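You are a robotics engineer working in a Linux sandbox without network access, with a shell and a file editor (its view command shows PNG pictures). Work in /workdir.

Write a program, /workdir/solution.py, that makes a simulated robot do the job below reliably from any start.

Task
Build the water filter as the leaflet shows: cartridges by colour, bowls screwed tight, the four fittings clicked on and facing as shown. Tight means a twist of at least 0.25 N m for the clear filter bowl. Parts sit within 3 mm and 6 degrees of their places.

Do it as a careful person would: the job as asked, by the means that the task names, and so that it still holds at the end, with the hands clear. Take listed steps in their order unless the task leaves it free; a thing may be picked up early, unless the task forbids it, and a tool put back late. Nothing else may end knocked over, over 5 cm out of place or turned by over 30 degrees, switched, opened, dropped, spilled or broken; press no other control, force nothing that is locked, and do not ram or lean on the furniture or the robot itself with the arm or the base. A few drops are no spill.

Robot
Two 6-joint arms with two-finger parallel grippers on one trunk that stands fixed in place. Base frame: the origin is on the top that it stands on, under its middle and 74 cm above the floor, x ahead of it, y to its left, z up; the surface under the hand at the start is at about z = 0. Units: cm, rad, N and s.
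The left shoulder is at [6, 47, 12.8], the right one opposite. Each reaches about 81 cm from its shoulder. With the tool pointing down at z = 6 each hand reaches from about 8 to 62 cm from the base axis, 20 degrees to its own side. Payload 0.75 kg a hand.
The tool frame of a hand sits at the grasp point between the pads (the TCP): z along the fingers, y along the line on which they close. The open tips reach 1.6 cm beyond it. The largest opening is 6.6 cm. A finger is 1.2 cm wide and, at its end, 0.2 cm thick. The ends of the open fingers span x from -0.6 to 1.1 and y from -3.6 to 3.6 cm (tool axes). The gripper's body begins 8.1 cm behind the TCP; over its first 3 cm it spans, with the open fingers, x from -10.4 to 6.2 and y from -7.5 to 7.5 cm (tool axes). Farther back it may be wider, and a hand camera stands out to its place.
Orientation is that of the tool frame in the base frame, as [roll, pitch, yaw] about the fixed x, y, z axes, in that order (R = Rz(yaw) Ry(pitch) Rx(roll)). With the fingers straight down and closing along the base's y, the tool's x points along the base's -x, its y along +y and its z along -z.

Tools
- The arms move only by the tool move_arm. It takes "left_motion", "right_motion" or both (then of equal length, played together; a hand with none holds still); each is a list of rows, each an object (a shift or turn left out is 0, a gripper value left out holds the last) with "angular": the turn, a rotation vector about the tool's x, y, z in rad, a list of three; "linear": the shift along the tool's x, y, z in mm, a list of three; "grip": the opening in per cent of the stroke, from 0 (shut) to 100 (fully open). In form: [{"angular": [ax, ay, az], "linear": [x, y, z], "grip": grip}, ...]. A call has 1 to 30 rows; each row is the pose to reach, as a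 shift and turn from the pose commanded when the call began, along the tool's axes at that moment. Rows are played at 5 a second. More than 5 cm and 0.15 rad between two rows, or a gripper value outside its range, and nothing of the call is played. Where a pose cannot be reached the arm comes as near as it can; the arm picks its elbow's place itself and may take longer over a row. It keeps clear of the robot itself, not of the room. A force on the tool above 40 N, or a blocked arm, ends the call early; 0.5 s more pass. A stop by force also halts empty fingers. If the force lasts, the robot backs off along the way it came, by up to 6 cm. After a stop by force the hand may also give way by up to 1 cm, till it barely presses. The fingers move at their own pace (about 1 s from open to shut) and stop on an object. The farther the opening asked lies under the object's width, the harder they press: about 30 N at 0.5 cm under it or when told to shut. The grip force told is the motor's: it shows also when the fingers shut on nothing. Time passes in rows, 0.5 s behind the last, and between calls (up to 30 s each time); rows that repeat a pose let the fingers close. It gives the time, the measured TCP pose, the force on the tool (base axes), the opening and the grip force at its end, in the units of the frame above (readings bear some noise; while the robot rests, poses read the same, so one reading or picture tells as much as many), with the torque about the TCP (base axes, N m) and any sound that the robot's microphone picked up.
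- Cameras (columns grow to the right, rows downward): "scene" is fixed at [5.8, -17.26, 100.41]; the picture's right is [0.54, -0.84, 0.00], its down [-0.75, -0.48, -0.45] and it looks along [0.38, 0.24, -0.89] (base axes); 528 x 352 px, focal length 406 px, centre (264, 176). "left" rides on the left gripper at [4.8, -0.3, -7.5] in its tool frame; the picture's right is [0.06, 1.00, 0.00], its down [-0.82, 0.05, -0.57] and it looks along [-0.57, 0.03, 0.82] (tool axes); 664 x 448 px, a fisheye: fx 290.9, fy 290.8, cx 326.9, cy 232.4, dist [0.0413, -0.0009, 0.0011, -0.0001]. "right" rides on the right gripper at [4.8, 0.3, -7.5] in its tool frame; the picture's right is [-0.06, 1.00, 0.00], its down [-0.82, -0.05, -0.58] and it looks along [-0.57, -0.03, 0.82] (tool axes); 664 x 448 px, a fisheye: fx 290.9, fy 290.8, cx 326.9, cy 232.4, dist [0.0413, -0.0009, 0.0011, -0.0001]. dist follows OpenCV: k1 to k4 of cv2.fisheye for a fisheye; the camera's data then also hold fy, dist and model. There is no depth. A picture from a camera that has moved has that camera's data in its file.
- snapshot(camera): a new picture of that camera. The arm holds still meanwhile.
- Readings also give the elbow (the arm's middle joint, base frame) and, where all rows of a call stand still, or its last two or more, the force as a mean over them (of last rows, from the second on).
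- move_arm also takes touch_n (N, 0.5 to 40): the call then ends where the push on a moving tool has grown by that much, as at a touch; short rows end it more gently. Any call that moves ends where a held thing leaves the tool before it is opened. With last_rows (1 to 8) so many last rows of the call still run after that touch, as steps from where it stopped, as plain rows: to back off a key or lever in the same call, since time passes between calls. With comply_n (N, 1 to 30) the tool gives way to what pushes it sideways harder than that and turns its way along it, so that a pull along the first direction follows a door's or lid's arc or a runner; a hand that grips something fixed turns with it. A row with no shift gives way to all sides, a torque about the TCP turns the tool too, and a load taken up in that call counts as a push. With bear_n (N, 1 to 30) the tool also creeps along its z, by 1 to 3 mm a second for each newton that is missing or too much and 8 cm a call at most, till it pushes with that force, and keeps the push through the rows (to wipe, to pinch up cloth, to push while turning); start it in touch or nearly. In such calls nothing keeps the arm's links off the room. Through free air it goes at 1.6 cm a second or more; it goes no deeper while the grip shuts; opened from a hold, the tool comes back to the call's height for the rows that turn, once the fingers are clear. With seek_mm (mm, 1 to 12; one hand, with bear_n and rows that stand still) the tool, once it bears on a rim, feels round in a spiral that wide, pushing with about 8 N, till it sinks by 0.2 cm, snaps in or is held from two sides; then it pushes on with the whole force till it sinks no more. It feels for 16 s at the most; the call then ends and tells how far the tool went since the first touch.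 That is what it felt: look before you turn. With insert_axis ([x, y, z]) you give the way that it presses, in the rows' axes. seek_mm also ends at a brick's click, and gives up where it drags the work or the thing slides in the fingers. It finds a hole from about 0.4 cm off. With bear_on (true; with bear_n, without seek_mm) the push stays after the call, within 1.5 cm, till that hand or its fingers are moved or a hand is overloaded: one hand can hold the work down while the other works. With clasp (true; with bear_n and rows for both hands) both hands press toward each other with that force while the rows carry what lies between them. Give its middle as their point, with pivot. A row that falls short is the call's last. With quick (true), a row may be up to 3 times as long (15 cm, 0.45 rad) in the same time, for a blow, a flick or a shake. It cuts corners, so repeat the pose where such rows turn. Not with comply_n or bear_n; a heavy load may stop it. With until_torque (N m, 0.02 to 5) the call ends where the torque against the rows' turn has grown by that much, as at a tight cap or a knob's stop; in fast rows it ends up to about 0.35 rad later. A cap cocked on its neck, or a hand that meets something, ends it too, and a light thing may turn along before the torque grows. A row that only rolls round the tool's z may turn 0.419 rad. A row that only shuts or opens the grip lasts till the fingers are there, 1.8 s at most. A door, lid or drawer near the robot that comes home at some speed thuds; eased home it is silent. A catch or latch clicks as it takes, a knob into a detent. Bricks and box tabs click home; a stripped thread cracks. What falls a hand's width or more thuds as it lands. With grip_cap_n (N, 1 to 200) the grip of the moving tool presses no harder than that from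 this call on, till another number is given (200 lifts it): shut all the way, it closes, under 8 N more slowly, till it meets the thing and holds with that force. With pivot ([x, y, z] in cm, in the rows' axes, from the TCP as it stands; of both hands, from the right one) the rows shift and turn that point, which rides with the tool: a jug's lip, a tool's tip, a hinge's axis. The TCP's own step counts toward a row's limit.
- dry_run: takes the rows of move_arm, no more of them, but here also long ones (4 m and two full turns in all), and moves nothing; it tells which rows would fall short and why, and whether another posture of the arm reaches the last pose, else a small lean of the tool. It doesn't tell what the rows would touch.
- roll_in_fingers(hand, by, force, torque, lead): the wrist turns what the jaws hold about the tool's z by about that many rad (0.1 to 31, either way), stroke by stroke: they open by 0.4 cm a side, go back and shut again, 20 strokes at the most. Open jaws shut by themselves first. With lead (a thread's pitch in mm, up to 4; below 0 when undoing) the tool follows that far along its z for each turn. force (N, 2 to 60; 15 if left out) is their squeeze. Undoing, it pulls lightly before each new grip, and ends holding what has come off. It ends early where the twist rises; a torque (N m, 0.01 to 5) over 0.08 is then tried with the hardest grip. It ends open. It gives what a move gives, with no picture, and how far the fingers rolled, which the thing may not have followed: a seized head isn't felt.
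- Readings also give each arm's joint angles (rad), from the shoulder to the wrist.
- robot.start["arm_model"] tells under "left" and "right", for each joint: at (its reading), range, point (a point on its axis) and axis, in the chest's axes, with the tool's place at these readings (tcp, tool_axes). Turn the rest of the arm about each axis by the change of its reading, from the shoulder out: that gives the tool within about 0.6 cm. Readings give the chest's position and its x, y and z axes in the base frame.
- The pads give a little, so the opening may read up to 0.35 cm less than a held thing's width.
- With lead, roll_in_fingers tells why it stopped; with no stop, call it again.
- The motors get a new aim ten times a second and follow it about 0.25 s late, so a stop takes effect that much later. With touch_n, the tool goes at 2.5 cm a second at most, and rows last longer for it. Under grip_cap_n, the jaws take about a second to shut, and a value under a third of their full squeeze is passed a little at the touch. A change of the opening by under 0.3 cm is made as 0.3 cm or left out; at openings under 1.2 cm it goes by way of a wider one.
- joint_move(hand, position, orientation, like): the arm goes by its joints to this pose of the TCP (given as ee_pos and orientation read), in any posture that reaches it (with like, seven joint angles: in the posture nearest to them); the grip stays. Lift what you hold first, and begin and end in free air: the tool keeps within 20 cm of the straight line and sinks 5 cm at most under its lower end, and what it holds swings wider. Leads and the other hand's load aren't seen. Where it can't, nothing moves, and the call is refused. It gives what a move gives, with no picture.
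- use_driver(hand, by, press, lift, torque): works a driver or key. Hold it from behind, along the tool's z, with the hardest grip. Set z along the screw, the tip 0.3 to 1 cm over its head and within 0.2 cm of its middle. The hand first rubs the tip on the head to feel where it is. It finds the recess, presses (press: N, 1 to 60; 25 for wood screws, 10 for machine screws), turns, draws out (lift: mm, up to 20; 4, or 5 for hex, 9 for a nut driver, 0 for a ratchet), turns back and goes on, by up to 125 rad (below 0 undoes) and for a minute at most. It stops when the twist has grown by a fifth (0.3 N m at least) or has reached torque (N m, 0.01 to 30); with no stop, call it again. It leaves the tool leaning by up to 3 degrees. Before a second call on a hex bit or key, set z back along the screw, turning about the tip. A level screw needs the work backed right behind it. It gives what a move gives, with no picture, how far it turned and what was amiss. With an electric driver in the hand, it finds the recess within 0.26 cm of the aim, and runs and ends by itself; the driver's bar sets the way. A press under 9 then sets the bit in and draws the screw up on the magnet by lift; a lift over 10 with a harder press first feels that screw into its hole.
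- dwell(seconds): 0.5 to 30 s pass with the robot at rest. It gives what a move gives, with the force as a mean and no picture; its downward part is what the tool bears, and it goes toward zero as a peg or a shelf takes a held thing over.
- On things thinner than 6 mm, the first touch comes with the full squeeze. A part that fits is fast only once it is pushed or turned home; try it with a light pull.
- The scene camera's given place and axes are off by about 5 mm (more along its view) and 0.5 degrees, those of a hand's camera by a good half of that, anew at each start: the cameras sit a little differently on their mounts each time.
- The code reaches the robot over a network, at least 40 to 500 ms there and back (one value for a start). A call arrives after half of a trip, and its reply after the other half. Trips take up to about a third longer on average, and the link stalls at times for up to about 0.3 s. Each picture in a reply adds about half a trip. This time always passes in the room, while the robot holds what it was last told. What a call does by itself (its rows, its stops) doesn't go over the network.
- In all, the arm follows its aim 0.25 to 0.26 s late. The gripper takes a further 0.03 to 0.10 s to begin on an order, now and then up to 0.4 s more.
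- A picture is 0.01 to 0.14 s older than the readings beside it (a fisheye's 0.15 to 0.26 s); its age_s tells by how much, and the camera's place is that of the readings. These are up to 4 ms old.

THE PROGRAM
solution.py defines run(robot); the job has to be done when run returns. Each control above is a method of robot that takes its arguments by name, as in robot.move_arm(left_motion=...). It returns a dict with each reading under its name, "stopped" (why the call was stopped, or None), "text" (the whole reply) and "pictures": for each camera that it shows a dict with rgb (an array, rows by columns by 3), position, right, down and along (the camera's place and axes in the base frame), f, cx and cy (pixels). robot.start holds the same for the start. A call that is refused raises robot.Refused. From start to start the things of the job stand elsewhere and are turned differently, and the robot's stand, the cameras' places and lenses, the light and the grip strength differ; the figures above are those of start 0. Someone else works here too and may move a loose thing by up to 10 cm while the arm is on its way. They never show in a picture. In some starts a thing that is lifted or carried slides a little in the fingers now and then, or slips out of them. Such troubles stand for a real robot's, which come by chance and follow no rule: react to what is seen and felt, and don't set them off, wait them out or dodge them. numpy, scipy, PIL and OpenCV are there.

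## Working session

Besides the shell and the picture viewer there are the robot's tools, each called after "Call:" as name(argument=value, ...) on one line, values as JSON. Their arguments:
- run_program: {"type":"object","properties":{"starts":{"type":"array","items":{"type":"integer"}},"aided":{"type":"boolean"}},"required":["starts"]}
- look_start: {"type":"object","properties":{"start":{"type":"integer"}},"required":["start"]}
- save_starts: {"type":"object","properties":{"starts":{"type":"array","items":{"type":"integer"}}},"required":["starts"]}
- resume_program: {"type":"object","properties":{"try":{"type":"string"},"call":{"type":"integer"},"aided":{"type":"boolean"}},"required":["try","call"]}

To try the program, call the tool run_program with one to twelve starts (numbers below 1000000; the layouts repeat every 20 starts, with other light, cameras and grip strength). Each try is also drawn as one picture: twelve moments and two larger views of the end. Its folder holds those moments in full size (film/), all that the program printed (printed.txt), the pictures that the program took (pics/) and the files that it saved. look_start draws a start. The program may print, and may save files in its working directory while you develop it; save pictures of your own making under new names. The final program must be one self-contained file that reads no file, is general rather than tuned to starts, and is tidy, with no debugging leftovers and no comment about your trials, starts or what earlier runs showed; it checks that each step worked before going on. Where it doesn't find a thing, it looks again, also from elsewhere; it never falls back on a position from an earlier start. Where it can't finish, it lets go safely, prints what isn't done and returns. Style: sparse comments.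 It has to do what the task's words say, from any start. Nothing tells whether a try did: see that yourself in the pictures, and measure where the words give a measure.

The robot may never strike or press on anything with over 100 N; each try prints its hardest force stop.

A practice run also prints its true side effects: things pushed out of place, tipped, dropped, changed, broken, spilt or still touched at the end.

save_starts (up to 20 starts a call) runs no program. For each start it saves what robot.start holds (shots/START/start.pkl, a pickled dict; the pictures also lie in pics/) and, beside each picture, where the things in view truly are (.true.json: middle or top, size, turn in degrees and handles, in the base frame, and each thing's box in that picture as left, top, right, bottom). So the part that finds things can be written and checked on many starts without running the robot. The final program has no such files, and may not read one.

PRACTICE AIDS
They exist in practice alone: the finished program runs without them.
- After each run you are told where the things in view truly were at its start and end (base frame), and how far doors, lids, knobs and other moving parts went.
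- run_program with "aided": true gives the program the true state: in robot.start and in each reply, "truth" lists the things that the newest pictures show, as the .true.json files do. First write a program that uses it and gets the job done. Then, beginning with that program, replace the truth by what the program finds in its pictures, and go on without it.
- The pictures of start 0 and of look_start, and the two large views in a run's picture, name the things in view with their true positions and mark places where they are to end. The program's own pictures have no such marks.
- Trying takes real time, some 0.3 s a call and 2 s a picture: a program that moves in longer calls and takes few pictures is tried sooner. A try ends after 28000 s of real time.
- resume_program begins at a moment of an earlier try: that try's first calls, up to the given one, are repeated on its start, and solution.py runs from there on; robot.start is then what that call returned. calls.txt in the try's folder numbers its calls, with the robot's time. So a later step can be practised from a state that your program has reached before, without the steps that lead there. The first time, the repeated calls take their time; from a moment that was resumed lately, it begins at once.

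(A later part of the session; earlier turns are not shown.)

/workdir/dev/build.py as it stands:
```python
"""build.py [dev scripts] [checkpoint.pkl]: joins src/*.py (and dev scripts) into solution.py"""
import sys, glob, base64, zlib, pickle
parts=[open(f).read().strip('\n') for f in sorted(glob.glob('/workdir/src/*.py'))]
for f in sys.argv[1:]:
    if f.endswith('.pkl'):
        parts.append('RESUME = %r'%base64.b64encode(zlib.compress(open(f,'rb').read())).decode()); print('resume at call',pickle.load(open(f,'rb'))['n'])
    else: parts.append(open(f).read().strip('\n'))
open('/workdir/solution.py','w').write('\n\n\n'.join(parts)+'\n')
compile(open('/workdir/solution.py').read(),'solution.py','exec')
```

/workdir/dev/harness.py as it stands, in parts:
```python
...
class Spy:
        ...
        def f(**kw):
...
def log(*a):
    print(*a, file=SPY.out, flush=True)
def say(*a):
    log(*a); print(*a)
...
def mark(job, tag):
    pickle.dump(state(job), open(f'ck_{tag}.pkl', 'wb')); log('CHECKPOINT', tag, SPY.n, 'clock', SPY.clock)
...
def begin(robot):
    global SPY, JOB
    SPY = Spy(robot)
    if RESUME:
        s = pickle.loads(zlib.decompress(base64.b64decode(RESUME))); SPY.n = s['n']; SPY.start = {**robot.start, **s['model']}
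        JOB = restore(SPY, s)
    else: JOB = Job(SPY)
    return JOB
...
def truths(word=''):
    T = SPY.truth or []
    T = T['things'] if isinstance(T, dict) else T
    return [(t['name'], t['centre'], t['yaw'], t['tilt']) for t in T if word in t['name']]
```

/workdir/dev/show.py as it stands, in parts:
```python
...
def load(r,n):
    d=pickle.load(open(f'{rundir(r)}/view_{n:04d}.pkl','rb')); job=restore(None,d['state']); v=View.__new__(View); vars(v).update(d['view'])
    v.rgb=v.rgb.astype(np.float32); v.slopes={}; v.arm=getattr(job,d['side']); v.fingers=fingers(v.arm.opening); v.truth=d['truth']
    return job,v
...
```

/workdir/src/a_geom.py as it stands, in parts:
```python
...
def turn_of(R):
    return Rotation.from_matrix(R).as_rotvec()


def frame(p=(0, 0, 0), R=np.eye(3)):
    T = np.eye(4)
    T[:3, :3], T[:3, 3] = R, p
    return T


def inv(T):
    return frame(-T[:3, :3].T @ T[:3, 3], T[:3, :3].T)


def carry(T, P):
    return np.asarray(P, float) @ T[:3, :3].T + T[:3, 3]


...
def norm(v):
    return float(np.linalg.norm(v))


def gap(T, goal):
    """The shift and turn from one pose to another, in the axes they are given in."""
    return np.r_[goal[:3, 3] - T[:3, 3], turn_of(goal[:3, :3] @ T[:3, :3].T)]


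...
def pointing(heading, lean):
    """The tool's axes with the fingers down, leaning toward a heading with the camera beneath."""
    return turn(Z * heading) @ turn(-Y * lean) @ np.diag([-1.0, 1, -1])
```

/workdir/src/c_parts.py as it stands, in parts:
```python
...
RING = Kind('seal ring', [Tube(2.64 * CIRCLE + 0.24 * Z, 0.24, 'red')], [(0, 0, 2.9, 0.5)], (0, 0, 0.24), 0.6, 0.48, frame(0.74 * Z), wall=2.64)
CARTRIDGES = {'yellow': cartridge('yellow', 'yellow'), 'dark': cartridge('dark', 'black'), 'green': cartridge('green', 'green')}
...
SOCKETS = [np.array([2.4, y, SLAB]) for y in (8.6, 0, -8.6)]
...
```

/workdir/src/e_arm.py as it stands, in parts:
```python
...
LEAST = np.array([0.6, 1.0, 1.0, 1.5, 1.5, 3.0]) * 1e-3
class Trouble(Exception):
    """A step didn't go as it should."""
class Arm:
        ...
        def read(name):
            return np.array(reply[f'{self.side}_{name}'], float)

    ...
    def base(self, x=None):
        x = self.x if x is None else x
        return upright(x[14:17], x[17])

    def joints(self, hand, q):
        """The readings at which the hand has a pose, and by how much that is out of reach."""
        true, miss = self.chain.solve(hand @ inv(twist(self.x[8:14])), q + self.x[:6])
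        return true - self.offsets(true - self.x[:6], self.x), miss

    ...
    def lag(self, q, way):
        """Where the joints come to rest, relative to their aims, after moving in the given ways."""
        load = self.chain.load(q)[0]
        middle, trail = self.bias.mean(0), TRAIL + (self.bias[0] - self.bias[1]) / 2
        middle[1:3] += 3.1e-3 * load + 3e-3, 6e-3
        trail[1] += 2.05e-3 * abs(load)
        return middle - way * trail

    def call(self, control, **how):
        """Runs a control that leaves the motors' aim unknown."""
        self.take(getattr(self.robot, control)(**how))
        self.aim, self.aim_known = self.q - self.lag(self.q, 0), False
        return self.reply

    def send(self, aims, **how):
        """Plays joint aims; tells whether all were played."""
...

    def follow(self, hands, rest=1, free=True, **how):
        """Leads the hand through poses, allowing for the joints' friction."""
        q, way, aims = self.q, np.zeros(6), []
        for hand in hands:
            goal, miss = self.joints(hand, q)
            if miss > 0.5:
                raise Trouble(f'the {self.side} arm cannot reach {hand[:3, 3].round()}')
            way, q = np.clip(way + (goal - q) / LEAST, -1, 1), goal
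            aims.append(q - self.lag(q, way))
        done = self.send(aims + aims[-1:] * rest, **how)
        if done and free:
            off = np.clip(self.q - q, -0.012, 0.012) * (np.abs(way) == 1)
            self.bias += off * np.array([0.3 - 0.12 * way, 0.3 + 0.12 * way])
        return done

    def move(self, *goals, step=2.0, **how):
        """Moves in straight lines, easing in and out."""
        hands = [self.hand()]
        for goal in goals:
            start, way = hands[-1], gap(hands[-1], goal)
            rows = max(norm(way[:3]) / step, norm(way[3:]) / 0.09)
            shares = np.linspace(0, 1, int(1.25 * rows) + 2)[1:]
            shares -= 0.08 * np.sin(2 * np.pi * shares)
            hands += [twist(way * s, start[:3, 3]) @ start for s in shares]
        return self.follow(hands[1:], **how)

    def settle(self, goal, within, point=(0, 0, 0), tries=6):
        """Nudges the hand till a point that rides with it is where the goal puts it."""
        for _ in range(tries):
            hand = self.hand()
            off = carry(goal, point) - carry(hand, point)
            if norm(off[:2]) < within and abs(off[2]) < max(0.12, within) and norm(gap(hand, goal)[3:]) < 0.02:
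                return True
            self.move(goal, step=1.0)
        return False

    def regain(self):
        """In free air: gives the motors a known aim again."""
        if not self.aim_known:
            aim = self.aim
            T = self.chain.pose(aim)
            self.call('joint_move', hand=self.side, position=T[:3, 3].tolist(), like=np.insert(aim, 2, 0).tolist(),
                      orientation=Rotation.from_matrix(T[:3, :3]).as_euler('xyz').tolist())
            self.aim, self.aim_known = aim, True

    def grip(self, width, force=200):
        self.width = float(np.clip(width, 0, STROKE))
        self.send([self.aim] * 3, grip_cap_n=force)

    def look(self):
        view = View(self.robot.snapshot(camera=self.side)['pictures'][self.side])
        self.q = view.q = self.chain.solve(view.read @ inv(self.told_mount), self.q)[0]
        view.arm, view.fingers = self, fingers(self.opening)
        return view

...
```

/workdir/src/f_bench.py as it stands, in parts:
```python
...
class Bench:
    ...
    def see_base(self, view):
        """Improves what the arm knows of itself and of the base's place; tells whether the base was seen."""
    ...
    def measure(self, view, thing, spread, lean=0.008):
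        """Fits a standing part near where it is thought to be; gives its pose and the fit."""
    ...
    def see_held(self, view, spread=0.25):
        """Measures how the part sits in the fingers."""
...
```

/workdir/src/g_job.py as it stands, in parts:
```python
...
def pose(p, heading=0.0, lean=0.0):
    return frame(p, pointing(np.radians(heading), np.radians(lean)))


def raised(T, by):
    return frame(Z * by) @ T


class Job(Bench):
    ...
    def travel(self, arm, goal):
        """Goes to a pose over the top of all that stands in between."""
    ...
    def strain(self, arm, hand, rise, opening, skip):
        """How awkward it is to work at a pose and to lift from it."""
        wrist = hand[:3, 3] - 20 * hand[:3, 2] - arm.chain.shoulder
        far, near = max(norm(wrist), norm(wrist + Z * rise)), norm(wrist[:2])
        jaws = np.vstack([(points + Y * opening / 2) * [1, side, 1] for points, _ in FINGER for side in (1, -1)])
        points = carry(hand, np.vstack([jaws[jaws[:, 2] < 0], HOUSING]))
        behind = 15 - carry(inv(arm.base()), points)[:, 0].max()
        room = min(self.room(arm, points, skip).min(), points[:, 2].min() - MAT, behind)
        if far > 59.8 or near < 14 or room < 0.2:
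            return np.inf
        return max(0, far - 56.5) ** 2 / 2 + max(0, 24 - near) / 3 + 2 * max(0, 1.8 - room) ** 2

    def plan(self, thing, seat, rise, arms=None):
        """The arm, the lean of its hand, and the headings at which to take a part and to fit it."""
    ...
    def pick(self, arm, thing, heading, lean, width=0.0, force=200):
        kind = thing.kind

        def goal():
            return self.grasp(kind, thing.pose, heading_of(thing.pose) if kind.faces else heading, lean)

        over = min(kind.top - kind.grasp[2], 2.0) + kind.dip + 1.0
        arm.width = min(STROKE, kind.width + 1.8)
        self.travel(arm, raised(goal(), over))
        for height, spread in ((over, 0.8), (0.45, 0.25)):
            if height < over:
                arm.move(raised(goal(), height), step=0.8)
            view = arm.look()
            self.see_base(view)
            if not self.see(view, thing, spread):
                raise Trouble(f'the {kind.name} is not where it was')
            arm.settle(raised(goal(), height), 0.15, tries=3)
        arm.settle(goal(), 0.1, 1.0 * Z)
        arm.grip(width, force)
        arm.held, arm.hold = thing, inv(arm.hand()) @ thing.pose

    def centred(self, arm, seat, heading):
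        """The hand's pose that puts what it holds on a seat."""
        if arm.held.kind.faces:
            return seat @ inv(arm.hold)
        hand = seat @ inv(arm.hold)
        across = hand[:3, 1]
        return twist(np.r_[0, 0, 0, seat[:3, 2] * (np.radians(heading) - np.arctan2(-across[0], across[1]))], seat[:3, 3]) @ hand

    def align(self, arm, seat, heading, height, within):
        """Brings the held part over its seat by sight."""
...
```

```bash
cd /workdir; cat > /tmp/an.py <<'E'
import sys; sys.path.insert(0,'dev')
from show import *
job,v=load(10,74); C=job.left.chain
L=pickle.load(open(f'runs/{sys.argv[1]}_start0/L.pkl','rb'))
np.set_printoptions(precision=1,suppress=True,linewidth=200,formatter={'float':lambda x:f'{x:6.1f}'})
last=0
for tag,q0,aim,q,F,T,t in L:
    if tag.endswith('Bu'): last=t; continue
    g=gap(C.pose(q0),C.pose(q)); print(f'{tag:4}',(q-q0)*1e3,'mm',g[:3]*10,'mrad',g[3:]*1e3,'F',F,f'{t-last:.1f}'); last=t
E
python3 /tmp/an.py 011; grep '^\[' runs/011_start0/log.txt
```

```text
NA   [   1.6   -4.2   -5.0    1.7    1.0    1.4] mm [  -0.2   -1.6    3.8] mrad [  -7.6   -4.0    0.0] F [   4.2   -6.7    4.3] 112.8
NA   [   1.5   -3.3    4.0    2.0   -3.3   -0.2] mm [  -1.0   -0.6    0.5] mrad [  -3.2   -0.1   -1.6] F [   1.3   -2.3   -0.4] 6.1
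NA   [   0.3   -2.5    7.0    0.4   -3.7   -0.8] mm [  -0.7    0.5   -0.8] mrad [   0.4    0.8   -1.2] F [  -2.9    3.5   -2.9] 6.1
NA   [  -2.3   -2.6   -7.3    3.3    3.0   -2.9] mm [   1.2   -0.5    3.6] mrad [  -7.0   -2.1    0.0] F [   2.4   -2.8    0.5] 6.1
NA   [  -0.7    3.3   -2.6    0.8    2.3   -2.0] mm [   0.3    0.0   -0.9] mrad [   2.0    2.4   -1.1] F [   0.6   -0.3   -2.2] 6.2
NA   [   3.1    1.3   -0.1   -0.7    0.3    2.1] mm [  -1.1   -1.0   -0.6] mrad [   1.3    0.5   -1.1] F [  -5.0    6.0   -4.5] 6.1
NA   [  -1.2   -3.3    2.8    0.1   -0.9    1.5] mm [   0.2    0.7    0.9] mrad [  -1.4   -0.7    2.7] F [  -5.8    6.7   -3.5] 6.0
NA   [   0.4   -2.4    1.5   -1.5   -3.0    1.4] mm [   0.3   -0.2    0.9] mrad [  -2.3   -3.6    0.7] F [   5.8   -7.3    1.3] 6.1
NA   [  -0.1    0.9   -2.9   -0.8   -1.2    0.7] mm [   0.8   -0.6    0.5] mrad [  -2.0   -2.6    0.7] F [   7.6   -8.7    2.0] 6.1
NA   [  -0.4   -6.9    8.5    0.2   -3.1    0.4] mm [  -0.7    1.1    1.0] mrad [  -1.4   -0.7    0.7] F [   0.8    0.4   -1.2] 6.2
NA   [   0.9   -3.1    6.5   -1.0   -4.1    2.1] mm [  -0.6    0.3   -0.3] mrad [  -0.2   -1.1    0.8] F [  -1.0    1.8   -1.9] 6.1
NA   [   1.0   -4.7    8.4   -0.8   -4.6    0.2] mm [  -0.9    0.5   -0.1] mrad [  -0.2   -1.1   -1.2] F [   7.3   -8.9    2.8] 6.1
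NAh  [   1.3   -5.2    9.3   -0.8   -4.9    0.5] mm [  -1.1    0.5   -0.1] mrad [  -0.2   -1.1   -1.2] F [   4.7   -4.1    0.8] 2.9
NAh  [   1.2   -4.5    7.2   -1.4   -3.1   -1.5] mm [  -0.9    0.5    0.2] mrad [   0.7   -1.4   -3.1] F [   3.4   -4.1    0.3] 2.9
NAh  [   1.2   -6.8   10.4   -0.6   -7.0   -1.6] mm [  -1.0    0.4    0.4] mrad [  -2.0   -2.6   -3.3] F [   3.3   -3.0   -0.2] 3.0
NB   [   0.8   -6.9   -8.1    2.6    8.6   -3.9] mm [  -0.5   -0.8    6.0] mrad [  -6.1   -2.3   -3.8] F [   5.1   -5.2    2.6] 1.2
NB   [   0.1   -7.7  -11.5    3.1   10.2   -3.0] mm [  -0.0   -1.0    7.5] mrad [  -8.6   -3.6   -2.1] F [   3.6   -5.6    3.8] 1.1
NB   [   0.4   -6.3  -14.9    2.3   12.7   -2.6] mm [   0.2   -1.2    7.8] mrad [  -7.6   -3.9   -2.0] F [   3.0   -4.8    3.5] 1.3
NB   [  -0.9   -8.2   -8.9    4.3    9.7   -4.1] mm [  -0.1   -0.4    6.9] mrad [  -7.9   -1.7   -2.1] F [   3.6   -5.6    3.5] 1.2
NB   [  -0.2   -7.7  -11.6    2.3   10.7   -3.2] mm [   0.2   -0.7    7.5] mrad [  -7.6   -3.9   -2.0] F [   4.6   -5.5    3.8] 1.2
NB   [  -1.0   -8.2  -12.0    3.1    8.8   -4.2] mm [   0.7   -0.9    7.9] mrad [ -10.1   -5.2   -2.2] F [   4.0   -5.0    3.8] 1.2
NB   [  -0.3   -7.7   -9.2    2.3    8.4   -3.1] mm [   0.2   -0.6    6.8] mrad [  -7.6   -3.9   -2.0] F [   3.8   -4.6    3.0] 1.3
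NB   [  -1.0   -7.9  -11.0    3.3    9.7   -4.1] mm [   0.4   -0.6    7.4] mrad [  -8.6   -3.6   -2.1] F [   4.3   -5.1    3.1] 1.2
NC   [  -1.5    0.3   -0.7   -0.4   -0.7   -2.6] mm [   0.9    0.3    0.1] mrad [  -0.2   -1.1   -1.2] F [   3.7   -4.7    1.0] 2.7
NCh  [  -1.2    0.5   -0.3   -0.5   -1.2   -2.3] mm [   0.8    0.2   -0.1] mrad [  -0.2   -1.1   -1.2] F [   5.2   -6.7    1.6] 2.5
NC   [   0.7   -0.6    2.7    0.2   -1.2    1.5] mm [  -0.5    0.0   -0.5] mrad [   0.4    0.8    0.8] F [   3.2   -3.5    1.5] 2.8
NCh  [   0.9   -1.7    4.4   -1.0   -3.4    2.1] mm [  -0.4    0.0   -0.4] mrad [  -0.2   -1.1    0.8] F [   4.2   -4.6    0.4] 2.5
NC   [   2.7    1.1   -0.2    0.1    0.1    4.5] mm [  -1.0   -1.0   -0.5] mrad [   0.2    0.8    1.8] F [   7.1   -8.0    2.0] 2.7
NCh  [   3.2   -0.7    4.1   -2.1   -3.4    4.7] mm [  -1.1   -0.7   -0.8] mrad [   0.7   -1.4    0.9] F [   2.0   -3.6    0.0] 2.5
NC   [   2.9   -2.4    4.7   -1.9   -0.1    5.3] mm [  -1.5    0.0   -0.2] mrad [   2.3    0.2    2.0] F [  -1.7    1.0   -0.8] 2.7
NCh  [   2.7   -3.3    4.8   -1.2   -2.0    4.9] mm [  -1.3   -0.3    0.3] mrad [  -0.2   -1.1    1.8] F [  -0.3    1.5   -0.3] 2.4
NC   [  -0.5   -5.7    2.3    0.8   -0.8    0.8] mm [  -0.1    0.3    2.3] mrad [  -3.9   -2.0    1.4] F [  -0.2    0.5    1.2] 2.7
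NCh  [  -0.9   -4.5    1.4   -0.2   -2.8    0.7] mm [   0.6    0.1    2.0] mrad [  -4.5   -3.9    1.4] F [   5.7   -6.3    3.0] 2.6
NC   [  -2.0    2.7    0.2   -0.2   -3.0    2.0] mm [   1.2    0.3   -1.4] mrad [  -0.1   -0.1    3.8] F [   7.8   -9.7    1.7] 2.7
NCh  [  -1.4    3.5   -0.4   -1.4   -1.1    0.9] mm [   1.0    0.4   -1.6] mrad [   2.3    0.2    2.1] F [   7.6   -7.6    1.8] 2.5
NC   [   0.6   -1.8    0.7   -1.9   -1.4    2.7] mm [   0.2   -0.1    0.8] mrad [  -1.0   -3.0    1.8] F [   6.7   -7.9    2.6] 2.7
NCh  [   0.4   -2.1    1.2   -1.9   -1.6    2.6] mm [   0.2    0.0    0.8] mrad [  -1.0   -2.9    1.8] F [   2.4   -3.5    0.6] 2.6
NC   [   2.1   -2.7    1.1   -1.1    1.0    4.0] mm [  -0.9   -0.3    1.1] mrad [  -0.2   -1.1    1.8] F [  -0.1    0.0   -0.4] 2.7
NCh  [   2.7   -1.9   -1.3   -1.9    3.1    3.7] mm [  -0.9   -0.5    1.4] mrad [   0.7   -1.4    0.9] F [   0.1   -1.0   -0.9] 2.5
NC   [   3.0   -1.6    4.3    1.5   -1.5    3.5] mm [  -1.8   -0.7   -0.5] mrad [  -0.4    2.1    0.7] F [  -3.8    4.4   -3.1] 2.7
NCh  [   2.2   -0.9    1.5    2.8   -1.3    2.4] mm [  -1.3   -1.1   -0.0] mrad [  -2.6    1.8    0.4] F [  -3.6    2.4   -1.9] 2.5
NC   [   2.2    1.9   -1.6   -0.4    2.1    4.1] mm [  -0.8   -0.7   -0.5] mrad [   1.6    1.4    1.9] F [   1.8   -3.5    0.3] 2.7
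NCh  [   2.1    1.5   -1.3   -0.3    2.2    3.9] mm [  -0.8   -0.6   -0.4] mrad [   1.6    1.4    1.9] F [   2.4   -1.6    0.2] 2.5
FA   [  -2.4   -4.4    1.5    6.6   -1.4   -9.8] mm [   0.7    0.6    2.5] mrad [  -3.0   -2.6   -3.1] F [   6.7   -9.2    2.7] 11.9
FA   [  -0.6   -5.3   -8.6    0.7    4.0   -1.3] mm [   0.9   -0.7    6.9] mrad [  -8.2   -5.6    0.2] F [  -0.6    1.8   -1.1] 6.7
FA   [   1.3    3.9    8.9   -5.1    0.6    2.1] mm [  -1.3    1.4   -6.6] mrad [  13.1    4.2   -0.8] F [   0.6   -2.9   -2.1] 6.7
FA   [   1.1   -2.2   -7.3   -4.8    8.9    3.3] mm [   0.0   -0.2    3.5] mrad [   0.6   -2.4    1.1] F [   3.9   -4.3   -0.1] 6.8
FA   [   0.1   -8.5   -6.4   -0.1    2.9    0.5] mm [   0.4   -0.7    8.2] mrad [ -10.2   -6.2    0.4] F [  -4.8    8.2   -1.2] 6.7
FA   [  -1.4    2.7   -5.1    2.7    8.3   -4.2] mm [   0.5    0.6   -0.8] mrad [   5.4    2.8   -0.4] F [  -4.4    7.3   -2.9] 6.7
FA   [  -1.2   -5.0    0.1   -3.1    2.1    2.7] mm [   0.8    0.9    3.1] mrad [  -1.8   -2.5    2.6] F [   4.0   -5.8    1.7] 6.6
FA   [   1.3    1.0   10.4   -8.6   -1.9   11.2] mm [  -1.0    1.5   -4.9] mrad [   7.8    4.7    4.6] F [   4.0   -4.4    0.1] 6.8
FA   [   1.8    3.5    6.6   -9.2    1.6    8.5] mm [  -1.0    1.2   -5.4] mrad [  11.1    3.6    2.5] F [   7.7  -11.6    0.6] 6.7
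FA   [   0.8   -1.6   -5.5    3.5    3.0   -1.6] mm [  -0.4   -1.0    3.1] mrad [  -4.6   -0.4   -1.0] F [  -1.5    2.0   -1.3] 6.7
FA   [   1.9  -13.6    5.6   -4.8   -3.7    3.9] mm [  -1.0   -0.0    7.4] mrad [  -9.0   -7.9   -0.4] F [  -4.9    7.0   -0.9] 6.6
FA   [   0.4    2.8    2.2   -0.5    5.1    1.5] mm [  -0.8    0.9   -3.6] mrad [   8.2    5.8    0.9] F [   7.2  -11.3    1.1] 6.8
FAh  [  -0.5    1.6    4.8    5.1    1.4   -4.6] mm [  -0.8    0.9   -3.4] mrad [   5.8    5.7   -1.6] F [   6.7  -10.6   -0.7] 2.9
FAh  [   0.4    0.6    5.9   -1.1    1.6    2.0] mm [  -0.9    1.1   -3.2] mrad [   6.6    4.6    0.9] F [   5.0   -8.3   -0.7] 3.0
FAh  [   0.6   -0.4    7.0   -1.4    1.5    2.4] mm [  -1.1    1.2   -3.0] mrad [   6.6    4.6    0.9] F [   4.2   -7.9   -0.3] 2.9
FB   [  -0.2   -3.1   -5.4    4.6    5.3   -4.0] mm [  -0.1   -0.4    3.7] mrad [  -3.4   -0.3   -1.3] F [   6.3   -9.6    1.5] 1.3
FB   [   0.3   -2.4   -7.2    2.2    6.6   -1.7] mm [  -0.1   -0.6    3.9] mrad [  -3.0   -0.9   -0.6] F [   6.0   -8.3    2.5] 1.2
FB   [  -0.2   -3.6   -4.8    2.8    5.3   -2.5] mm [   0.0   -0.2    3.8] mrad [  -3.0   -0.9   -0.6] F [   6.4   -8.4    2.9] 1.2
FB   [  -0.3   -4.8   -3.6    2.9    5.3   -2.6] mm [  -0.1   -0.0    4.1] mrad [  -3.0   -0.9   -0.6] F [   5.8   -8.5    2.0] 1.2
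FB   [  -0.3   -4.5   -7.6    4.3    6.9   -4.6] mm [   0.1   -0.5    5.4] mrad [  -4.6   -2.1   -1.6] F [   5.6   -8.0    2.0] 1.2
FB   [  -0.3   -5.9   -4.0    2.7    4.8   -2.5] mm [   0.0   -0.1    5.1] mrad [  -4.6   -2.1   -0.6] F [   5.9   -9.6    2.1] 1.2
FB   [   0.1   -6.8   -4.2    2.5    6.9   -2.2] mm [  -0.3   -0.0    5.5] mrad [  -3.8   -1.5   -0.6] F [   4.9   -7.6    2.2] 1.3
FB   [  -0.3   -7.8   -2.6    0.9    5.4   -1.1] mm [   0.0    0.3    5.7] mrad [  -4.2   -2.6    0.1] F [   5.4   -7.3    2.2] 1.2
FC   [  -0.6   -2.6    5.0    2.0    0.5   -0.9] mm [  -0.4    1.0   -0.5] mrad [   1.8    2.7    0.4] F [   5.0   -9.3    1.1] 2.7
FCh  [  -0.7   -4.8   11.6    1.9   -2.8   -0.6] mm [  -0.8    1.7   -1.4] mrad [   2.6    3.3    0.4] F [   5.1   -9.0    1.3] 2.4
FC   [   0.6    3.6   -4.8   -0.5    5.3   -0.1] mm [  -0.2   -0.3   -1.1] mrad [   3.8    1.7   -0.4] F [   5.3   -8.9    1.4] 2.7
FCh  [   0.7    3.0   -3.7   -0.7    4.8    0.1] mm [  -0.3   -0.2   -1.1] mrad [   3.8    1.7   -0.4] F [   4.2   -7.2    0.6] 2.5
FC   [   1.5   -0.9   -0.5   -5.4    5.8    9.4] mm [  -0.7    0.4    0.1] mrad [   2.6    3.3    4.4] F [  -0.5    0.6   -0.9] 2.8
FCh  [   1.2   -0.8   -2.1   -4.8    7.3    8.6] mm [  -0.5    0.4    0.5] mrad [   2.6    3.3    4.4] F [   1.7   -2.6   -0.7] 2.5
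FC   [  -0.9    2.3   -2.0    9.5    3.3  -10.8] mm [  -0.4   -0.1   -1.2] mrad [   2.6    3.3   -4.6] F [   6.2  -11.3    0.6] 2.8
FCh  [  -1.4    1.5    0.8   10.9    1.1  -11.0] mm [  -0.4    0.2   -1.6] mrad [   1.8    4.4   -4.0] F [   5.9   -9.6    1.1] 2.4
FC   [   1.5    0.7    0.9    7.9    5.9   -6.4] mm [  -2.1   -0.1   -1.8] mrad [   5.0    6.8   -4.0] F [   2.8   -4.9    0.4] 2.7
FCh  [   1.6   -0.4    2.9    3.7    3.3   -2.8] mm [  -1.8    0.1   -1.5] mrad [   4.2    4.5   -2.6] F [   2.6   -4.5   -0.5] 2.6
FC   [  -0.0   -0.2   -5.5    3.3    8.6   -5.3] mm [  -0.3   -0.0    1.3] mrad [   3.0    1.1   -2.4] F [  -0.5   -0.5    0.5] 2.7
FCh  [  -0.7   -0.9   -4.1    5.5    5.9   -7.6] mm [  -0.1   -0.0    1.6] mrad [   1.0    0.4   -3.1] F [   0.4   -0.8    0.9] 2.5
FC   [   0.4    1.9   -5.9    5.7    9.8   -3.5] mm [  -0.8   -0.2   -0.1] mrad [   3.4    5.6   -1.0] F [  -6.3    8.6   -3.3] 2.7
FCh  [   1.0    1.2   -7.2    3.4    9.8   -0.5] mm [  -0.8   -0.5    0.9] mrad [   1.8    4.4   -0.0] F [  -3.8    5.2   -2.6] 2.5
FC   [   3.8   -0.5    5.8   -4.1    1.0    6.8] mm [  -2.5   -0.1   -2.3] mrad [   4.6    4.0    0.2] F [   3.6   -6.9    0.1] 2.8
FCh  [   3.5   -1.1    6.3   -3.6    1.1    6.1] mm [  -2.4    0.1   -2.1] mrad [   4.6    4.0    0.2] F [   1.8   -5.2   -0.9] 2.4
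FC   [   0.9    3.3   -4.8    1.5    9.5    0.5] mm [  -0.8   -0.0   -1.5] mrad [   5.8    5.7    0.4] F [   2.7   -4.1    0.9] 2.7
FCh  [   1.0    2.3   -3.7    0.9    7.4    1.1] mm [  -0.8   -0.1   -1.0] mrad [   4.2    4.5    0.4] F [   2.4   -3.1    0.3] 2.5
FC   [   1.9    0.1   -0.6    1.1    8.5    3.0] mm [  -1.7    0.2   -1.0] mrad [   5.0    6.8    1.0] F [   1.2   -2.3   -1.3] 2.7
FCh  [   2.0   -1.3    1.2    0.5    6.1    3.5] mm [  -1.7    0.2   -0.5] mrad [   3.4    5.6    1.0] F [   1.6   -2.5   -0.8] 2.5
[ 0.87  0.53  1.16 -0.07  1.34  0.57] [ 2.2  21.05  6.5   2.5   5.5   3.5 ]
[ 1.01  0.72  1.04 -0.08  0.57  0.11] [ 2.2  23.52  6.5   2.5   5.5   3.5 ]
```

```bash
cd /workdir
python3 - <<'E'
p='src/e_arm.py'; s=open(p).read()
a=s.index("    def follow("); b=s.index("    def move(")
s=s[:a]+'''    def jump(self, aim):
        """In free air: sets the motors' aim outright."""
        T = self.chain.pose(aim)
        self.call('joint_move', hand=self.side, position=T[:3, 3].tolist(), like=np.insert(aim, 2, 0).tolist(),
                  orientation=Rotation.from_matrix(T[:3, :3]).as_euler('xyz').tolist())
        self.aim, self.aim_known = aim, True

    def learn(self, goal, way, gain):
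        off = gain * np.clip(self.q - goal, -0.012, 0.012) * (np.abs(way) == 1)
        self.bias += off * np.array([1 - 0.5 * way, 1 + 0.5 * way])

    def follow(self, hands, free=True, **how):
        """Leads the hand through poses, allowing for the joints' friction."""
        q, way, aims = self.q, np.zeros(6), []
        for hand in hands:
            goal, miss = self.joints(hand, q)
            if miss > 0.5:
                raise Trouble(f'the {self.side} arm cannot reach {hand[:3, 3].round()}')
            way, q = np.clip(way + (goal - q) / (2 * LEAST), -1, 1), goal
            aims.append(q - self.lag(q, way))
        done = self.send(aims + aims[-1:] * 2 + [q - self.lag(q, 0)] * free, **how)
        if done and free:
            self.learn(q, way, 0.1)
        return done

'''+s[b:]
a=s.index("    def settle("); b=s.index("    def grip(")
s=s[:a]+'''    def settle(self, goal, within, point=(0, 0, 0), tries=6):
        """In free air: nudges the hand till a point that rides with it is where the goal puts it."""
        for nudges in range(tries + 1):
            hand = self.hand()
            off = carry(goal, point) - carry(hand, point)
            there = norm(off[:2]) < within and abs(off[2]) < max(0.15, within) and norm(gap(hand, goal)[3:]) < 0.02
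            log('      settle', off * 10, (self.joints(goal, self.q)[0] - self.q) * 1e3)
            if there or nudges == tries:
                break
            q = self.joints(goal, self.q)[0]
            way = np.sign(q - self.q) * (np.abs(q - self.q) > LEAST)
            self.jump(q - self.lag(q, way))
            self.learn(q, way, 0.35)
        if nudges:
            self.jump(self.q - self.lag(self.q, 0))
        return there

    def regain(self):
        if not self.aim_known:
            self.jump(self.aim)

'''+s[b:]
open(p,'w').write(s)
E
cat > dev/x2.py <<'E'
def run(robot):
    job = begin(robot); arm=job.left; rnd=np.random.default_rng(1)
    arm.bias*=0
    for name,goal in (('N',pose((40,8,12),-20,5)),('F',pose((43,-10,12),-55,45)),('M',pose((43,-2,12),-35,25))):
        for k in range(5):
            job.travel(arm,raised(goal,3)); arm.move(goal)
            g=frame(rnd.normal(size=3)*0.2)@goal
            ok=arm.settle(g,0.04,2*Z); e=carry(g,2*Z)-carry(arm.hand(),2*Z)
            arm.move(raised(arm.hand(),-1.0),step=0.4); e2=carry(raised(g,-1),2*Z)-carry(arm.hand(),2*Z)
            say(name,ok,e*10,e2*10)
        log(arm.bias*1e3)
E
python3 dev/build.py dev/harness.py dev/x2.py /tmp/ck6.pkl
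```

```text
resume at call 41
```

Call:
resume_program(try="006_start0", call=41)

```text
start 0: the program ran to its end; ended at 284 s after 114 calls; force stops 0; side effects: none; picture: runs/012_start0/film.png
truly, at the start (base frame, cm): water filter base middle [40.4, -2.5, 3.3], turned -89.0 degrees; red seal ring middle [26.7, 30.7, 2.0], turned -89.0 degrees; yellow filter cartridge middle [43.3, 23.6, 4.9], turned -89.0 degrees; blue end plug middle [35.2, 30.9, 2.3], turned -89.0 degrees; red seal ring middle [26.8, 23.2, 2.0], turned -89.0 degrees; black filter cartridge middle [43.2, 31.1, 4.9], turned -89.0 degrees; blue end plug middle [35.3, 23.4, 2.3], turned -89.0 degrees; red seal ring middle [27.0, 15.7, 2.0], turned -89.0 degrees; green filter cartridge middle [43.5, 16.1, 4.9], turned -89.0 degrees; blue end plug middle [35.5, 15.9, 2.3], turned -89.0 degrees; clear filter bowl middle [43.8, -22.4, 5.8], turned -89.0 degrees; clear filter bowl middle [44.1, -32.4, 5.8], turned -89.0 degrees; clear filter bowl middle [35.1, -36.1, 5.8], turned -89.0 degrees; grey inlet elbow middle [27.2, 6.0, 2.6], turned -89.0 degrees; filter gauge middle [27.4, -3.8, 3.7], turned -89.0 degrees; red filter lever middle [27.7, -12.3, 2.5], turned -89.0 degrees
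truly, at the end (base frame, cm): water filter base middle [40.4, -2.5, 3.3], turned -89.0 degrees; red seal ring middle [26.7, 30.7, 2.0], turned -89.0 degrees; yellow filter cartridge middle [43.3, 23.6, 4.9], turned -89.0 degrees; blue end plug middle [35.2, 30.9, 2.3], turned -89.0 degrees; red seal ring middle [26.8, 23.2, 2.0], turned -89.0 degrees; black filter cartridge middle [43.2, 31.1, 4.9], turned -89.0 degrees; blue end plug middle [35.3, 23.4, 2.3], turned -89.0 degrees; red seal ring middle [27.0, 15.7, 2.0], turned -89.0 degrees; green filter cartridge middle [43.5, 16.1, 4.9], turned -89.0 degrees; blue end plug middle [35.5, 15.9, 2.3], turned -89.0 degrees; clear filter bowl middle [43.8, -22.4, 5.8], turned -89.0 degrees; clear filter bowl middle [44.1, -32.4, 5.8], turned -89.0 degrees; clear filter bowl middle [35.1, -36.1, 5.8], turned -89.0 degrees; grey inlet elbow middle [27.2, 6.0, 2.6], turned -89.0 degrees; filter gauge middle [27.4, -3.8, 3.7], turned -89.0 degrees; red filter lever middle [27.7, -12.3, 2.5], turned -89.0 degrees
N True [-0.04 -0.52 -0.21] [ 0.59 -1.32  0.6 ]
N True [0.27 0.66 0.81] [ 0.6  -0.16  1.32]
N True [ 0.38 -0.92  0.47] [ 0.7  -1.66  0.98]
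N True [-0.18  0.08 -1.18] [-0.52  0.09 -1.18]
N True [-0.51  0.22 -0.84] [-0.17  0.13 -0.65]
F False [ 0.83 -0.32  0.38] [ 2.19 -0.2  -0.61]
F True [ 0.03 -0.2   0.07] [ 0.29 -0.51  1.32]
F True [-0.27  0.04 -0.99] [-0.25  0.24 -1.01]
F True [ 0.17 -0.1   0.04] [-0.39  0.14  3.11]
F False [ 0.47 -0.77  0.2 ] [ 1.14 -1.98  1.87]
M True [ 0.09 -0.31  0.94] [ 0.35 -0.86  2.67]
M True [-0.25 -0.01 -1.38] [-0.61  0.47 -0.67]
M True [-0.08 -0.12 -0.96] [ 0.65 -0.75  1.67]
M False [-0.13 -0.29  0.74] [ 0.67 -0.97 -0.74]
M True [ 0.42 -0.59  0.33] [ 0.5  -1.3   2.16]
```

```bash
cd /workdir; grep -v '#' runs/012_start0/log.txt | cut -c1-120 | head -120
```

```text
      settle [-0.24  2.97 -2.01] [-2.56 -6.48 17.57 -1.93 -8.62 -2.2 ]
      settle [-0.2   0.51 -0.8 ] [ 0.12  2.09 -1.07 -1.08  3.34  0.64]
      settle [ 0.06 -0.3  -0.21] [ 0.13  0.09  0.62  0.35 -1.96  0.29]
N True [-0.04 -0.52 -0.21] [ 0.59 -1.32  0.6 ]
      settle [-1.95  0.72  1.02] [ 1.53 -9.15 11.95  1.11 -4.56  2.52]
      settle [ 0.1   0.48 -0.76] [-0.86  1.18  0.41  0.28  0.73  0.27]
      settle [ 0.66 -0.03  0.53] [-0.36  1.3  -3.91 -1.37  2.43  0.89]
      settle [0.02 0.34 1.12] [ 0.49 -4.27  3.66 -2.28 -2.57  2.06]
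N True [0.27 0.66 0.81] [ 0.6  -0.16  1.32]
      settle [-1.08  2.29  0.85] [ 0.14 -9.22 12.68 -3.32 -2.48  2.27]
      settle [-0.1   0.94 -0.24] [-0.4  -3.04  5.97 -1.51 -3.05  1.29]
      settle [ 0.3   0.44 -0.44] [-0.37 -0.42  2.24 -1.5  -1.94  1.25]
      settle [-0.05 -0.36  0.77] [ 0.38  1.48 -5.15  0.42  4.75  3.18]
N True [ 0.38 -0.92  0.47] [ 0.7  -1.66  0.98]
      settle [-0.18  0.08 -1.18] [-0.8  -0.25  4.29  2.29 -4.16  0.25]
N True [-0.18  0.08 -1.18] [-0.52  0.09 -1.18]
      settle [-0.92 -3.2   2.17] [  5.21   3.92 -13.74   0.4    7.43   5.54]
      settle [-0.31 -0.18  0.06] [ 0.98 -0.84  1.25 -0.71 -1.01  4.25]
N True [-0.51  0.22 -0.84] [-0.17  0.13 -0.65]
[[-0.05 -1.89  0.43  1.45 -0.79 -1.03]
 [-0.48 -0.12 -0.57  0.37  1.31 -3.09]]
      settle [0.2  0.22 2.13] [ -0.3   -6.42   8.72  -1.42 -10.23  -3.58]
      settle [ 0.09 -0.85  0.86] [-0.5   2.39 -7.15  6.22  4.32  1.37]
      settle [ 0.78 -0.61 -0.41] [ 0.05  2.26 -0.64 -3.28 -5.4  -2.43]
      settle [-1.16 -0.67  0.15] [ 0.33 -0.19 -0.59  9.01  1.16 -7.1 ]
      settle [ 0.44 -0.01  0.57] [-0.32 -1.04  1.56 -1.39 -3.53  4.66]
      settle [-0.6  -0.8   0.78] [  0.07  -0.45  -0.71   6.92  -1.23 -13.12]
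      settle [ 0.58 -0.01  0.16] [-0.96  0.68 -1.22  1.41 -0.56 -3.65]
F False [ 0.83 -0.32  0.38] [ 2.19 -0.2  -0.61]
      settle [-0.93 -1.63  2.  ] [ 3.68  0.03 -4.69 -7.04  0.96  7.78]
      settle [-0.21  0.64 -2.38] [ 0.19  0.7   5.23 -2.6  -2.86  1.48]
      settle [-0.13  0.54 -0.78] [ 0.13  0.01  1.07 -1.97  1.97  0.71]
      settle [ 0.23 -0.45  0.49] [ 0.3   0.11 -0.23 -1.53 -2.89  0.33]
      settle [ 0.12 -0.21  0.17] [ 0.59  0.39 -0.72 -3.27 -0.57  2.01]
F True [ 0.03 -0.2   0.07] [ 0.29 -0.51  1.32]
      settle [-0.99  2.3   1.95] [ -0.96 -12.22  15.61   1.87  -3.55  -3.24]
      settle [-0.03 -0.13 -0.14] [-0.6   0.35 -0.12  4.06 -0.54 -4.26]
F True [-0.27  0.04 -0.99] [-0.25  0.24 -1.01]
      settle [-4.77 -4.44  3.14] [ 11.56   0.49  -9.35 -12.32   5.35  20.18]
      settle [-0.13 -1.06  1.75] [-0.26  0.66 -5.87  7.08  2.42 -4.12]
      settle [-0.09 -0.52 -0.67] [-0.4   1.34  0.54  4.62 -3.52 -1.76]
      settle [-0.16  0.7  -0.76] [-0.72  0.77 -1.92  2.9   6.8  -6.77]
      settle [ 0.26 -0.1   0.34] [-0.53 -0.58  1.11  1.24 -2.86 -3.91]
F True [ 0.17 -0.1   0.04] [-0.39  0.14  3.11]
      settle [ 0.74  1.31 -0.03] [-0.55 -3.33  6.64 -7.81 -3.9   5.17]
      settle [ 0.65  0.14 -0.62] [-0.7   0.95  0.93 -1.33 -2.91  3.02]
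      settle [-0.34 -0.71 -0.64] [ -0.41   3.64  -5.94   8.05   4.76 -11.  ]
      settle [ 0.51 -0.03  0.39] [ 0.47  0.01 -0.25 -5.99 -1.54  8.32]
      settle [-0.42 -0.43  1.2 ] [ 0.19 -1.67  0.1   3.58 -0.79  6.91]
      settle [-0.64 -0.64 -0.4 ] [ 0.37  0.37  1.31  4.69 -3.06 -6.12]
      settle [ 0.14 -0.44 -0.23] [ 0.66  2.1  -3.   -2.61  0.94  4.93]
F False [ 0.47 -0.77  0.2 ] [ 1.14 -1.98  1.87]
[[ 1.04 -2.75 -1.39 -2.84 -4.18 -1.21]
 [ 0.21  0.31  4.75 -2.65  7.4   6.87]]
      settle [ 4.9  -1.76 -2.44] [ -4.42  22.39 -31.96  -0.67  10.51  -6.85]
      settle [0.21 0.41 0.33] [ 0.5   1.49 -4.24 -3.23  5.6  -0.07]
      settle [-0.98 -0.46  0.33] [ 1.34  1.66 -5.1   1.76  6.43  1.69]
      settle [0.34 0.97 0.32] [-1.44  0.37 -2.8   0.9   5.77 -0.19]
      settle [ 0.5   0.38 -2.96] [ -1.85   0.24   9.37   1.83 -10.25  -1.71]
      settle [ 0.09 -0.21  0.74] [-0.16 -0.12 -2.03  0.84  1.09  0.09]
M True [ 0.09 -0.31  0.94] [ 0.35 -0.86  2.67]
      settle [ 3.38 -0.01  5.77] [ -5.19   0.36 -17.82   3.1    9.26  -4.57]
      settle [ 0.29 -0.13 -0.77] [ 0.27  1.44  0.19 -1.85 -1.66  2.31]
M True [-0.25 -0.01 -1.38] [-0.61  0.47 -0.67]
      settle [-1.72 -1.84 -3.35] [ 5.44  3.87  4.52 -5.4  -7.25 13.35]
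      settle [-0.6  -0.07 -0.98] [ 2.55  3.82 -4.65 -4.88  6.44  6.41]
      settle [ 0.07 -0.58  0.77] [  1.62  -4.39   7.69  -4.68 -10.03   5.13]
      settle [-0.15  0.51 -0.05] [-1.62 -3.58  6.53  4.   -4.46 -0.14]
      settle [ 0.11 -0.04 -0.76] [ 1.01  3.18 -3.57 -3.36  3.26 -1.02]
M True [-0.08 -0.12 -0.96] [ 0.65 -0.75  1.67]
      settle [-0.21 -2.43 -1.96] [  2.72  11.68 -15.04  -0.26   6.1   -1.6 ]
      settle [-0.17  0.49  0.43] [ 0.44 -0.55 -0.9  -1.78  3.65  0.99]
      settle [-0.71  0.22  0.44] [ 0.17 -2.37  2.39  1.95  0.58  1.82]
      settle [0.83 1.03 0.74] [-0.03 -1.33  0.36 -6.31  1.77  1.07]
      settle [ 0.73 -0.5   0.36] [ 0.22 -0.04  0.33 -2.78 -4.35  1.51]
      settle [-0.78  0.51 -1.89] [0.04 2.13 0.48 2.06 3.42 0.35]
      settle [-0.43 -0.01  0.43] [ 0.64  1.91 -5.88  0.53  7.48  1.4 ]
M False [-0.13 -0.29  0.74] [ 0.67 -0.97 -0.74]
      settle [ 1.07 -5.02  3.26] [  1.93  12.55 -31.13   4.67   9.62  -3.78]
      settle [ 0.44 -0.12  1.62] [-0.74  1.12 -7.48  1.42  6.24 -1.56]
      settle [-0.12 -0.65  0.82] [ 0.47 -0.19 -1.87  0.88 -0.18 -0.41]
      settle [-0.38 -0.12 -0.48] [ 0.78 -2.01  5.73 -1.   -5.28 -0.03]
      settle [ 0.11  0.07 -0.68] [-0.2  -1.4   5.31 -0.57 -5.65 -1.08]
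M True [ 0.42 -0.59  0.33] [ 0.5  -1.3   2.16]
[[ 0.44 -2.59 -2.22  0.82 -2.01 -2.74]
 [-0.6   0.27  0.87  1.41  3.34 -0.84]]
```

```bash
cd /workdir; python3 - <<'E'
p='src/e_arm.py'; s=open(p).read()
s=s.replace("point=(0, 0, 0), tries=6):","point=(0, 0, 0), tries=4):")
s=s.replace("off * 10, (self.joints(goal, self.q)[0] - self.q) * 1e3)","off * 10)")
s=s.replace("self.learn(q, way, 0.35)","self.learn(q, way, 0.2)")
s=s.replace("norm(off[:2]) < within and abs(off[2]) < max(0.15, within)","norm(off[:2]) < within * (1 + nudges / 4) and abs(off[2]) < 0.1 + within")
open(p,'w').write(s)
p='src/g_job.py'; s=open(p).read()
s=s.replace("if far > 59.8 or near","if far > 59 or near").replace("max(0, far - 56.5) ** 2 / 2","max(0, far - 53) ** 2 / 5")
s=s.replace("arm.settle(raised(goal(), height), 0.15, tries=3)\n        arm.settle(goal(), 0.1, 1.0 * Z)","arm.settle(raised(goal(), height), 0.2, tries=2)\n        arm.settle(goal(), 0.08, 1.0 * Z)")
open(p,'w').write(s)
E
cat > dev/x1.py <<'E'
def nearest(job,kind): return min((t for t in job.things if t.kind is kind and t.seat is None),key=lambda t:norm(t.pose[:2,3]-job.left.base()[:2,3]))
def mine(word,T): return min(truths(word),key=lambda t:norm(np.array(t[1][:2])-T[:2,3]),default=None)
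def run(robot):
    job = begin(robot); job.left.bias*=0
    for k in (2,1,0):
        t=nearest(job,RING); seat=frame(SOCKETS[k])
        arm,lean,take,put=job.plan(t,seat,2.5,[job.left]); say('plan',lean,take,put)
        job.pick(arm,t,take,lean,0,10)
        arm.move(raised(arm.hand(),2.5),step=0.8)
        v=arm.look(); job.see_held(v); say('hold',arm.hold[:3,3],arm.opening)
        job.travel(arm,raised(job.centred(arm,arm.base()@seat,put),3.0))
        goal=job.align(arm,seat,put,1.95,0.05)
        v=arm.look(); job.see_base(v); job.see_held(v); say('before release',(inv(arm.base()@seat)@arm.hand()@arm.hold)[:3,3],mine('ring',arm.hand()))
        arm.grip(1.4); arm.held=None; t.seat=seat
        arm.move(raised(arm.hand(),1.5),step=0.8)
        v=arm.look(); job.see_base(v); say('dropped',mine('ring',arm.hand()))
        R=pointing(np.radians(put),np.radians(lean)); arm.width=4.95
        def straddle(h): return frame(carry(arm.base()@seat,h*Z)-R@[0.7,0,1.55],R)
        arm.move(straddle(3.0)); v=arm.look(); job.see_base(v); arm.settle(straddle(2.0),0.06,(0.7,0,1.55))
        arm.move(straddle(0.7),step=0.4,free=False)
        v=arm.look(); say('pushed',gap(arm.hand(),straddle(0.7))[:3],mine('ring',arm.hand()))
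        arm.width=5.6; arm.move(straddle(4),step=0.8)
        v=arm.look(); job.see_base(v); p,f=job.measure(v,t,0.2,0.05); say('after',(inv(arm.base()@seat)@p)[:3,3],f.share,mine('ring',arm.hand()),truths('base'))
        mark(job,f'ring{k}')
E
python3 dev/build.py dev/harness.py dev/x1.py /tmp/ck6.pkl
```

```text
resume at call 41
```

Call:
resume_program(try="006_start0", call=41, aided=true)

```text
start 0: the program ran to its end; ended at 264 s after 100 calls; force stops 0; side effects: none; picture: runs/013_start0/film.png
truly, at the start (base frame, cm): water filter base middle [40.4, -2.5, 3.3], turned -89.0 degrees; red seal ring middle [26.7, 30.7, 2.0], turned -89.0 degrees; yellow filter cartridge middle [43.3, 23.6, 4.9], turned -89.0 degrees; blue end plug middle [35.2, 30.9, 2.3], turned -89.0 degrees; red seal ring middle [26.8, 23.2, 2.0], turned -89.0 degrees; black filter cartridge middle [43.2, 31.1, 4.9], turned -89.0 degrees; blue end plug middle [35.3, 23.4, 2.3], turned -89.0 degrees; red seal ring middle [27.0, 15.7, 2.0], turned -89.0 degrees; green filter cartridge middle [43.5, 16.1, 4.9], turned -89.0 degrees; blue end plug middle [35.5, 15.9, 2.3], turned -89.0 degrees; clear filter bowl middle [43.8, -22.4, 5.8], turned -89.0 degrees; clear filter bowl middle [44.1, -32.4, 5.8], turned -89.0 degrees; clear filter bowl middle [35.1, -36.1, 5.8], turned -89.0 degrees; grey inlet elbow middle [27.2, 6.0, 2.6], turned -89.0 degrees; filter gauge middle [27.4, -3.8, 3.7], turned -89.0 degrees; red filter lever middle [27.7, -12.3, 2.5], turned -89.0 degrees
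truly, at the end (base frame, cm): water filter base middle [40.4, -2.5, 3.3], turned -89.0 degrees; red seal ring middle [42.6, 6.2, 3.8], turned -87.0 degrees; yellow filter cartridge middle [43.3, 23.6, 4.9], turned -89.0 degrees; blue end plug middle [35.2, 30.9, 2.3], turned -89.0 degrees; red seal ring middle [42.8, -2.4, 3.8], turned -132.0 degrees; black filter cartridge middle [43.2, 31.1, 4.9], turned -89.0 degrees; blue end plug middle [35.3, 23.4, 2.3], turned -89.0 degrees; red seal ring middle [43.0, -11.0, 3.8], turned -146.0 degrees; green filter cartridge middle [43.5, 16.1, 4.9], turned -89.0 degrees; blue end plug middle [35.5, 15.9, 2.3], turned -89.0 degrees; clear filter bowl middle [43.8, -22.4, 5.8], turned -89.0 degrees; clear filter bowl middle [44.1, -32.4, 5.8], turned -89.0 degrees; clear filter bowl middle [35.1, -36.1, 5.8], turned -89.0 degrees; grey inlet elbow middle [27.2, 6.0, 2.6], turned -89.0 degrees; filter gauge middle [27.4, -3.8, 3.7], turned -89.0 degrees; red filter lever middle [27.7, -12.3, 2.5], turned -89.0 degrees
plan 40 0.9361861570901334 -54.063813842909866
hold [ 0.72 -2.61  1.32] 0.46
before release [ 0.   -0.01  1.96] ('red seal ring', [43.0, -11.0, 5.8], -146.0, 0)
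dropped ('red seal ring', [43.0, -11.0, 3.8], -146.0, 0)
pushed [-0.03 -0.01  0.17] ('red seal ring', [43.0, -11.0, 3.8], -146.0, 0)
after [ 0.03 -0.01 -0.06] 0.9290780141843972 ('red seal ring', [43.0, -11.0, 3.8], -146.0, 0) [('water filter base', [40.4, -2.5, 3.3], -89.0, 0)]
plan 25 0.976593135685657 -44.023406864314346
hold [ 0.71 -2.63  1.51] 0.44
before release [ 0.01 -0.06  2.11] ('red seal ring', [42.8, -2.4, 6.0], -133.0, 0)
dropped ('red seal ring', [42.8, -2.4, 3.8], -132.0, 0)
pushed [-0.05  0.02  0.25] ('red seal ring', [42.8, -2.4, 3.8], -132.0, 0)
after [ 0.04  0.02 -0.06] 0.9057971014492754 ('red seal ring', [42.8, -2.4, 3.8], -132.0, 0) [('water filter base', [40.4, -2.5, 3.3], -89.0, 0)]
plan 5 0.9697150042584298 0.9697150042584298
hold [ 0.43 -2.61  1.22] 0.46
before release [ 0.05 -0.01  1.87] ('red seal ring', [42.7, 6.2, 5.7], -87.0, 0)
dropped ('red seal ring', [42.6, 6.2, 3.8], -87.0, 0)
pushed [ 0.08 -0.08  0.37] ('red seal ring', [42.6, 6.2, 3.8], -87.0, 0)
after [ 0.05  0.01 -0.07] 0.8934426229508197 ('red seal ring', [42.6, 6.2, 3.8], -87.0, 0) [('water filter base', [40.4, -2.5, 3.3], -89.0, 0)]
```

```bash
cd /workdir; cp runs/013_start0/ck_ring0.pkl /tmp/ck13.pkl; cat > dev/xl.py <<'E'
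def nearest(job,kind): return min((t for t in job.things if t.kind is kind and t.seat is None),key=lambda t:norm(t.pose[:2,3]-job.left.base()[:2,3]))
def mine(word,T): return min(truths(word),key=lambda t:norm(np.array(t[1][:2])-T[:2,3]),default=None)
def where(job,arm,seat,word,tag):
    v=arm.look(); job.see_base(v); job.see_held(v); T=inv(arm.base()@seat)@arm.hand()@arm.hold
    say(tag,T[:3,3],turn_of(T[:3,:3])[:2],'hold',arm.hold[:3,3],'F',arm.force,mine(word,arm.hand()))
E
cat > dev/x1.py <<'E'
def run(robot):
    job = begin(robot)
    for k in (2,1,0):
        kind=list(CARTRIDGES.values())[k]; t=nearest(job,kind); seat=frame(SOCKETS[k])
        arm,lean,take,put=job.plan(t,seat,2.5,[job.left]); say('plan',lean,take,put)
        job.pick(arm,t,take,lean,0,20)
        arm.move(raised(arm.hand(),2.5),step=0.8)
        v=arm.look(); job.see_held(v); say('hold',arm.hold[:3,3],arm.opening)
        job.travel(arm,raised(job.centred(arm,arm.base()@seat,put),3.3))
        goal=job.align(arm,seat,put,2.4,0.05)
        where(job,arm,seat,'cartridge','over')
        for h in (1.0,-0.3):
            arm.move(raised(job.centred(arm,arm.base()@seat,put),h),step=0.4,free=False)
            where(job,arm,seat,'cartridge',h)
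        arm.send([arm.q-arm.lag(arm.q,0)]*2)
        arm.grip(kind.width+1.6); arm.held=None; t.seat=seat
        arm.move(raised(arm.hand(),4),step=0.8)
        v=arm.look(); job.see_base(v); p,f=job.measure(v,t,0.2,0.02); say('after',(inv(arm.base()@seat)@p)[:3,3],f.share,mine('cartridge',arm.hand()),truths('base'))
        mark(job,f'cart{k}')
E
python3 dev/build.py dev/harness.py dev/xl.py dev/x1.py /tmp/ck13.pkl
```

```text
resume at call 141
```

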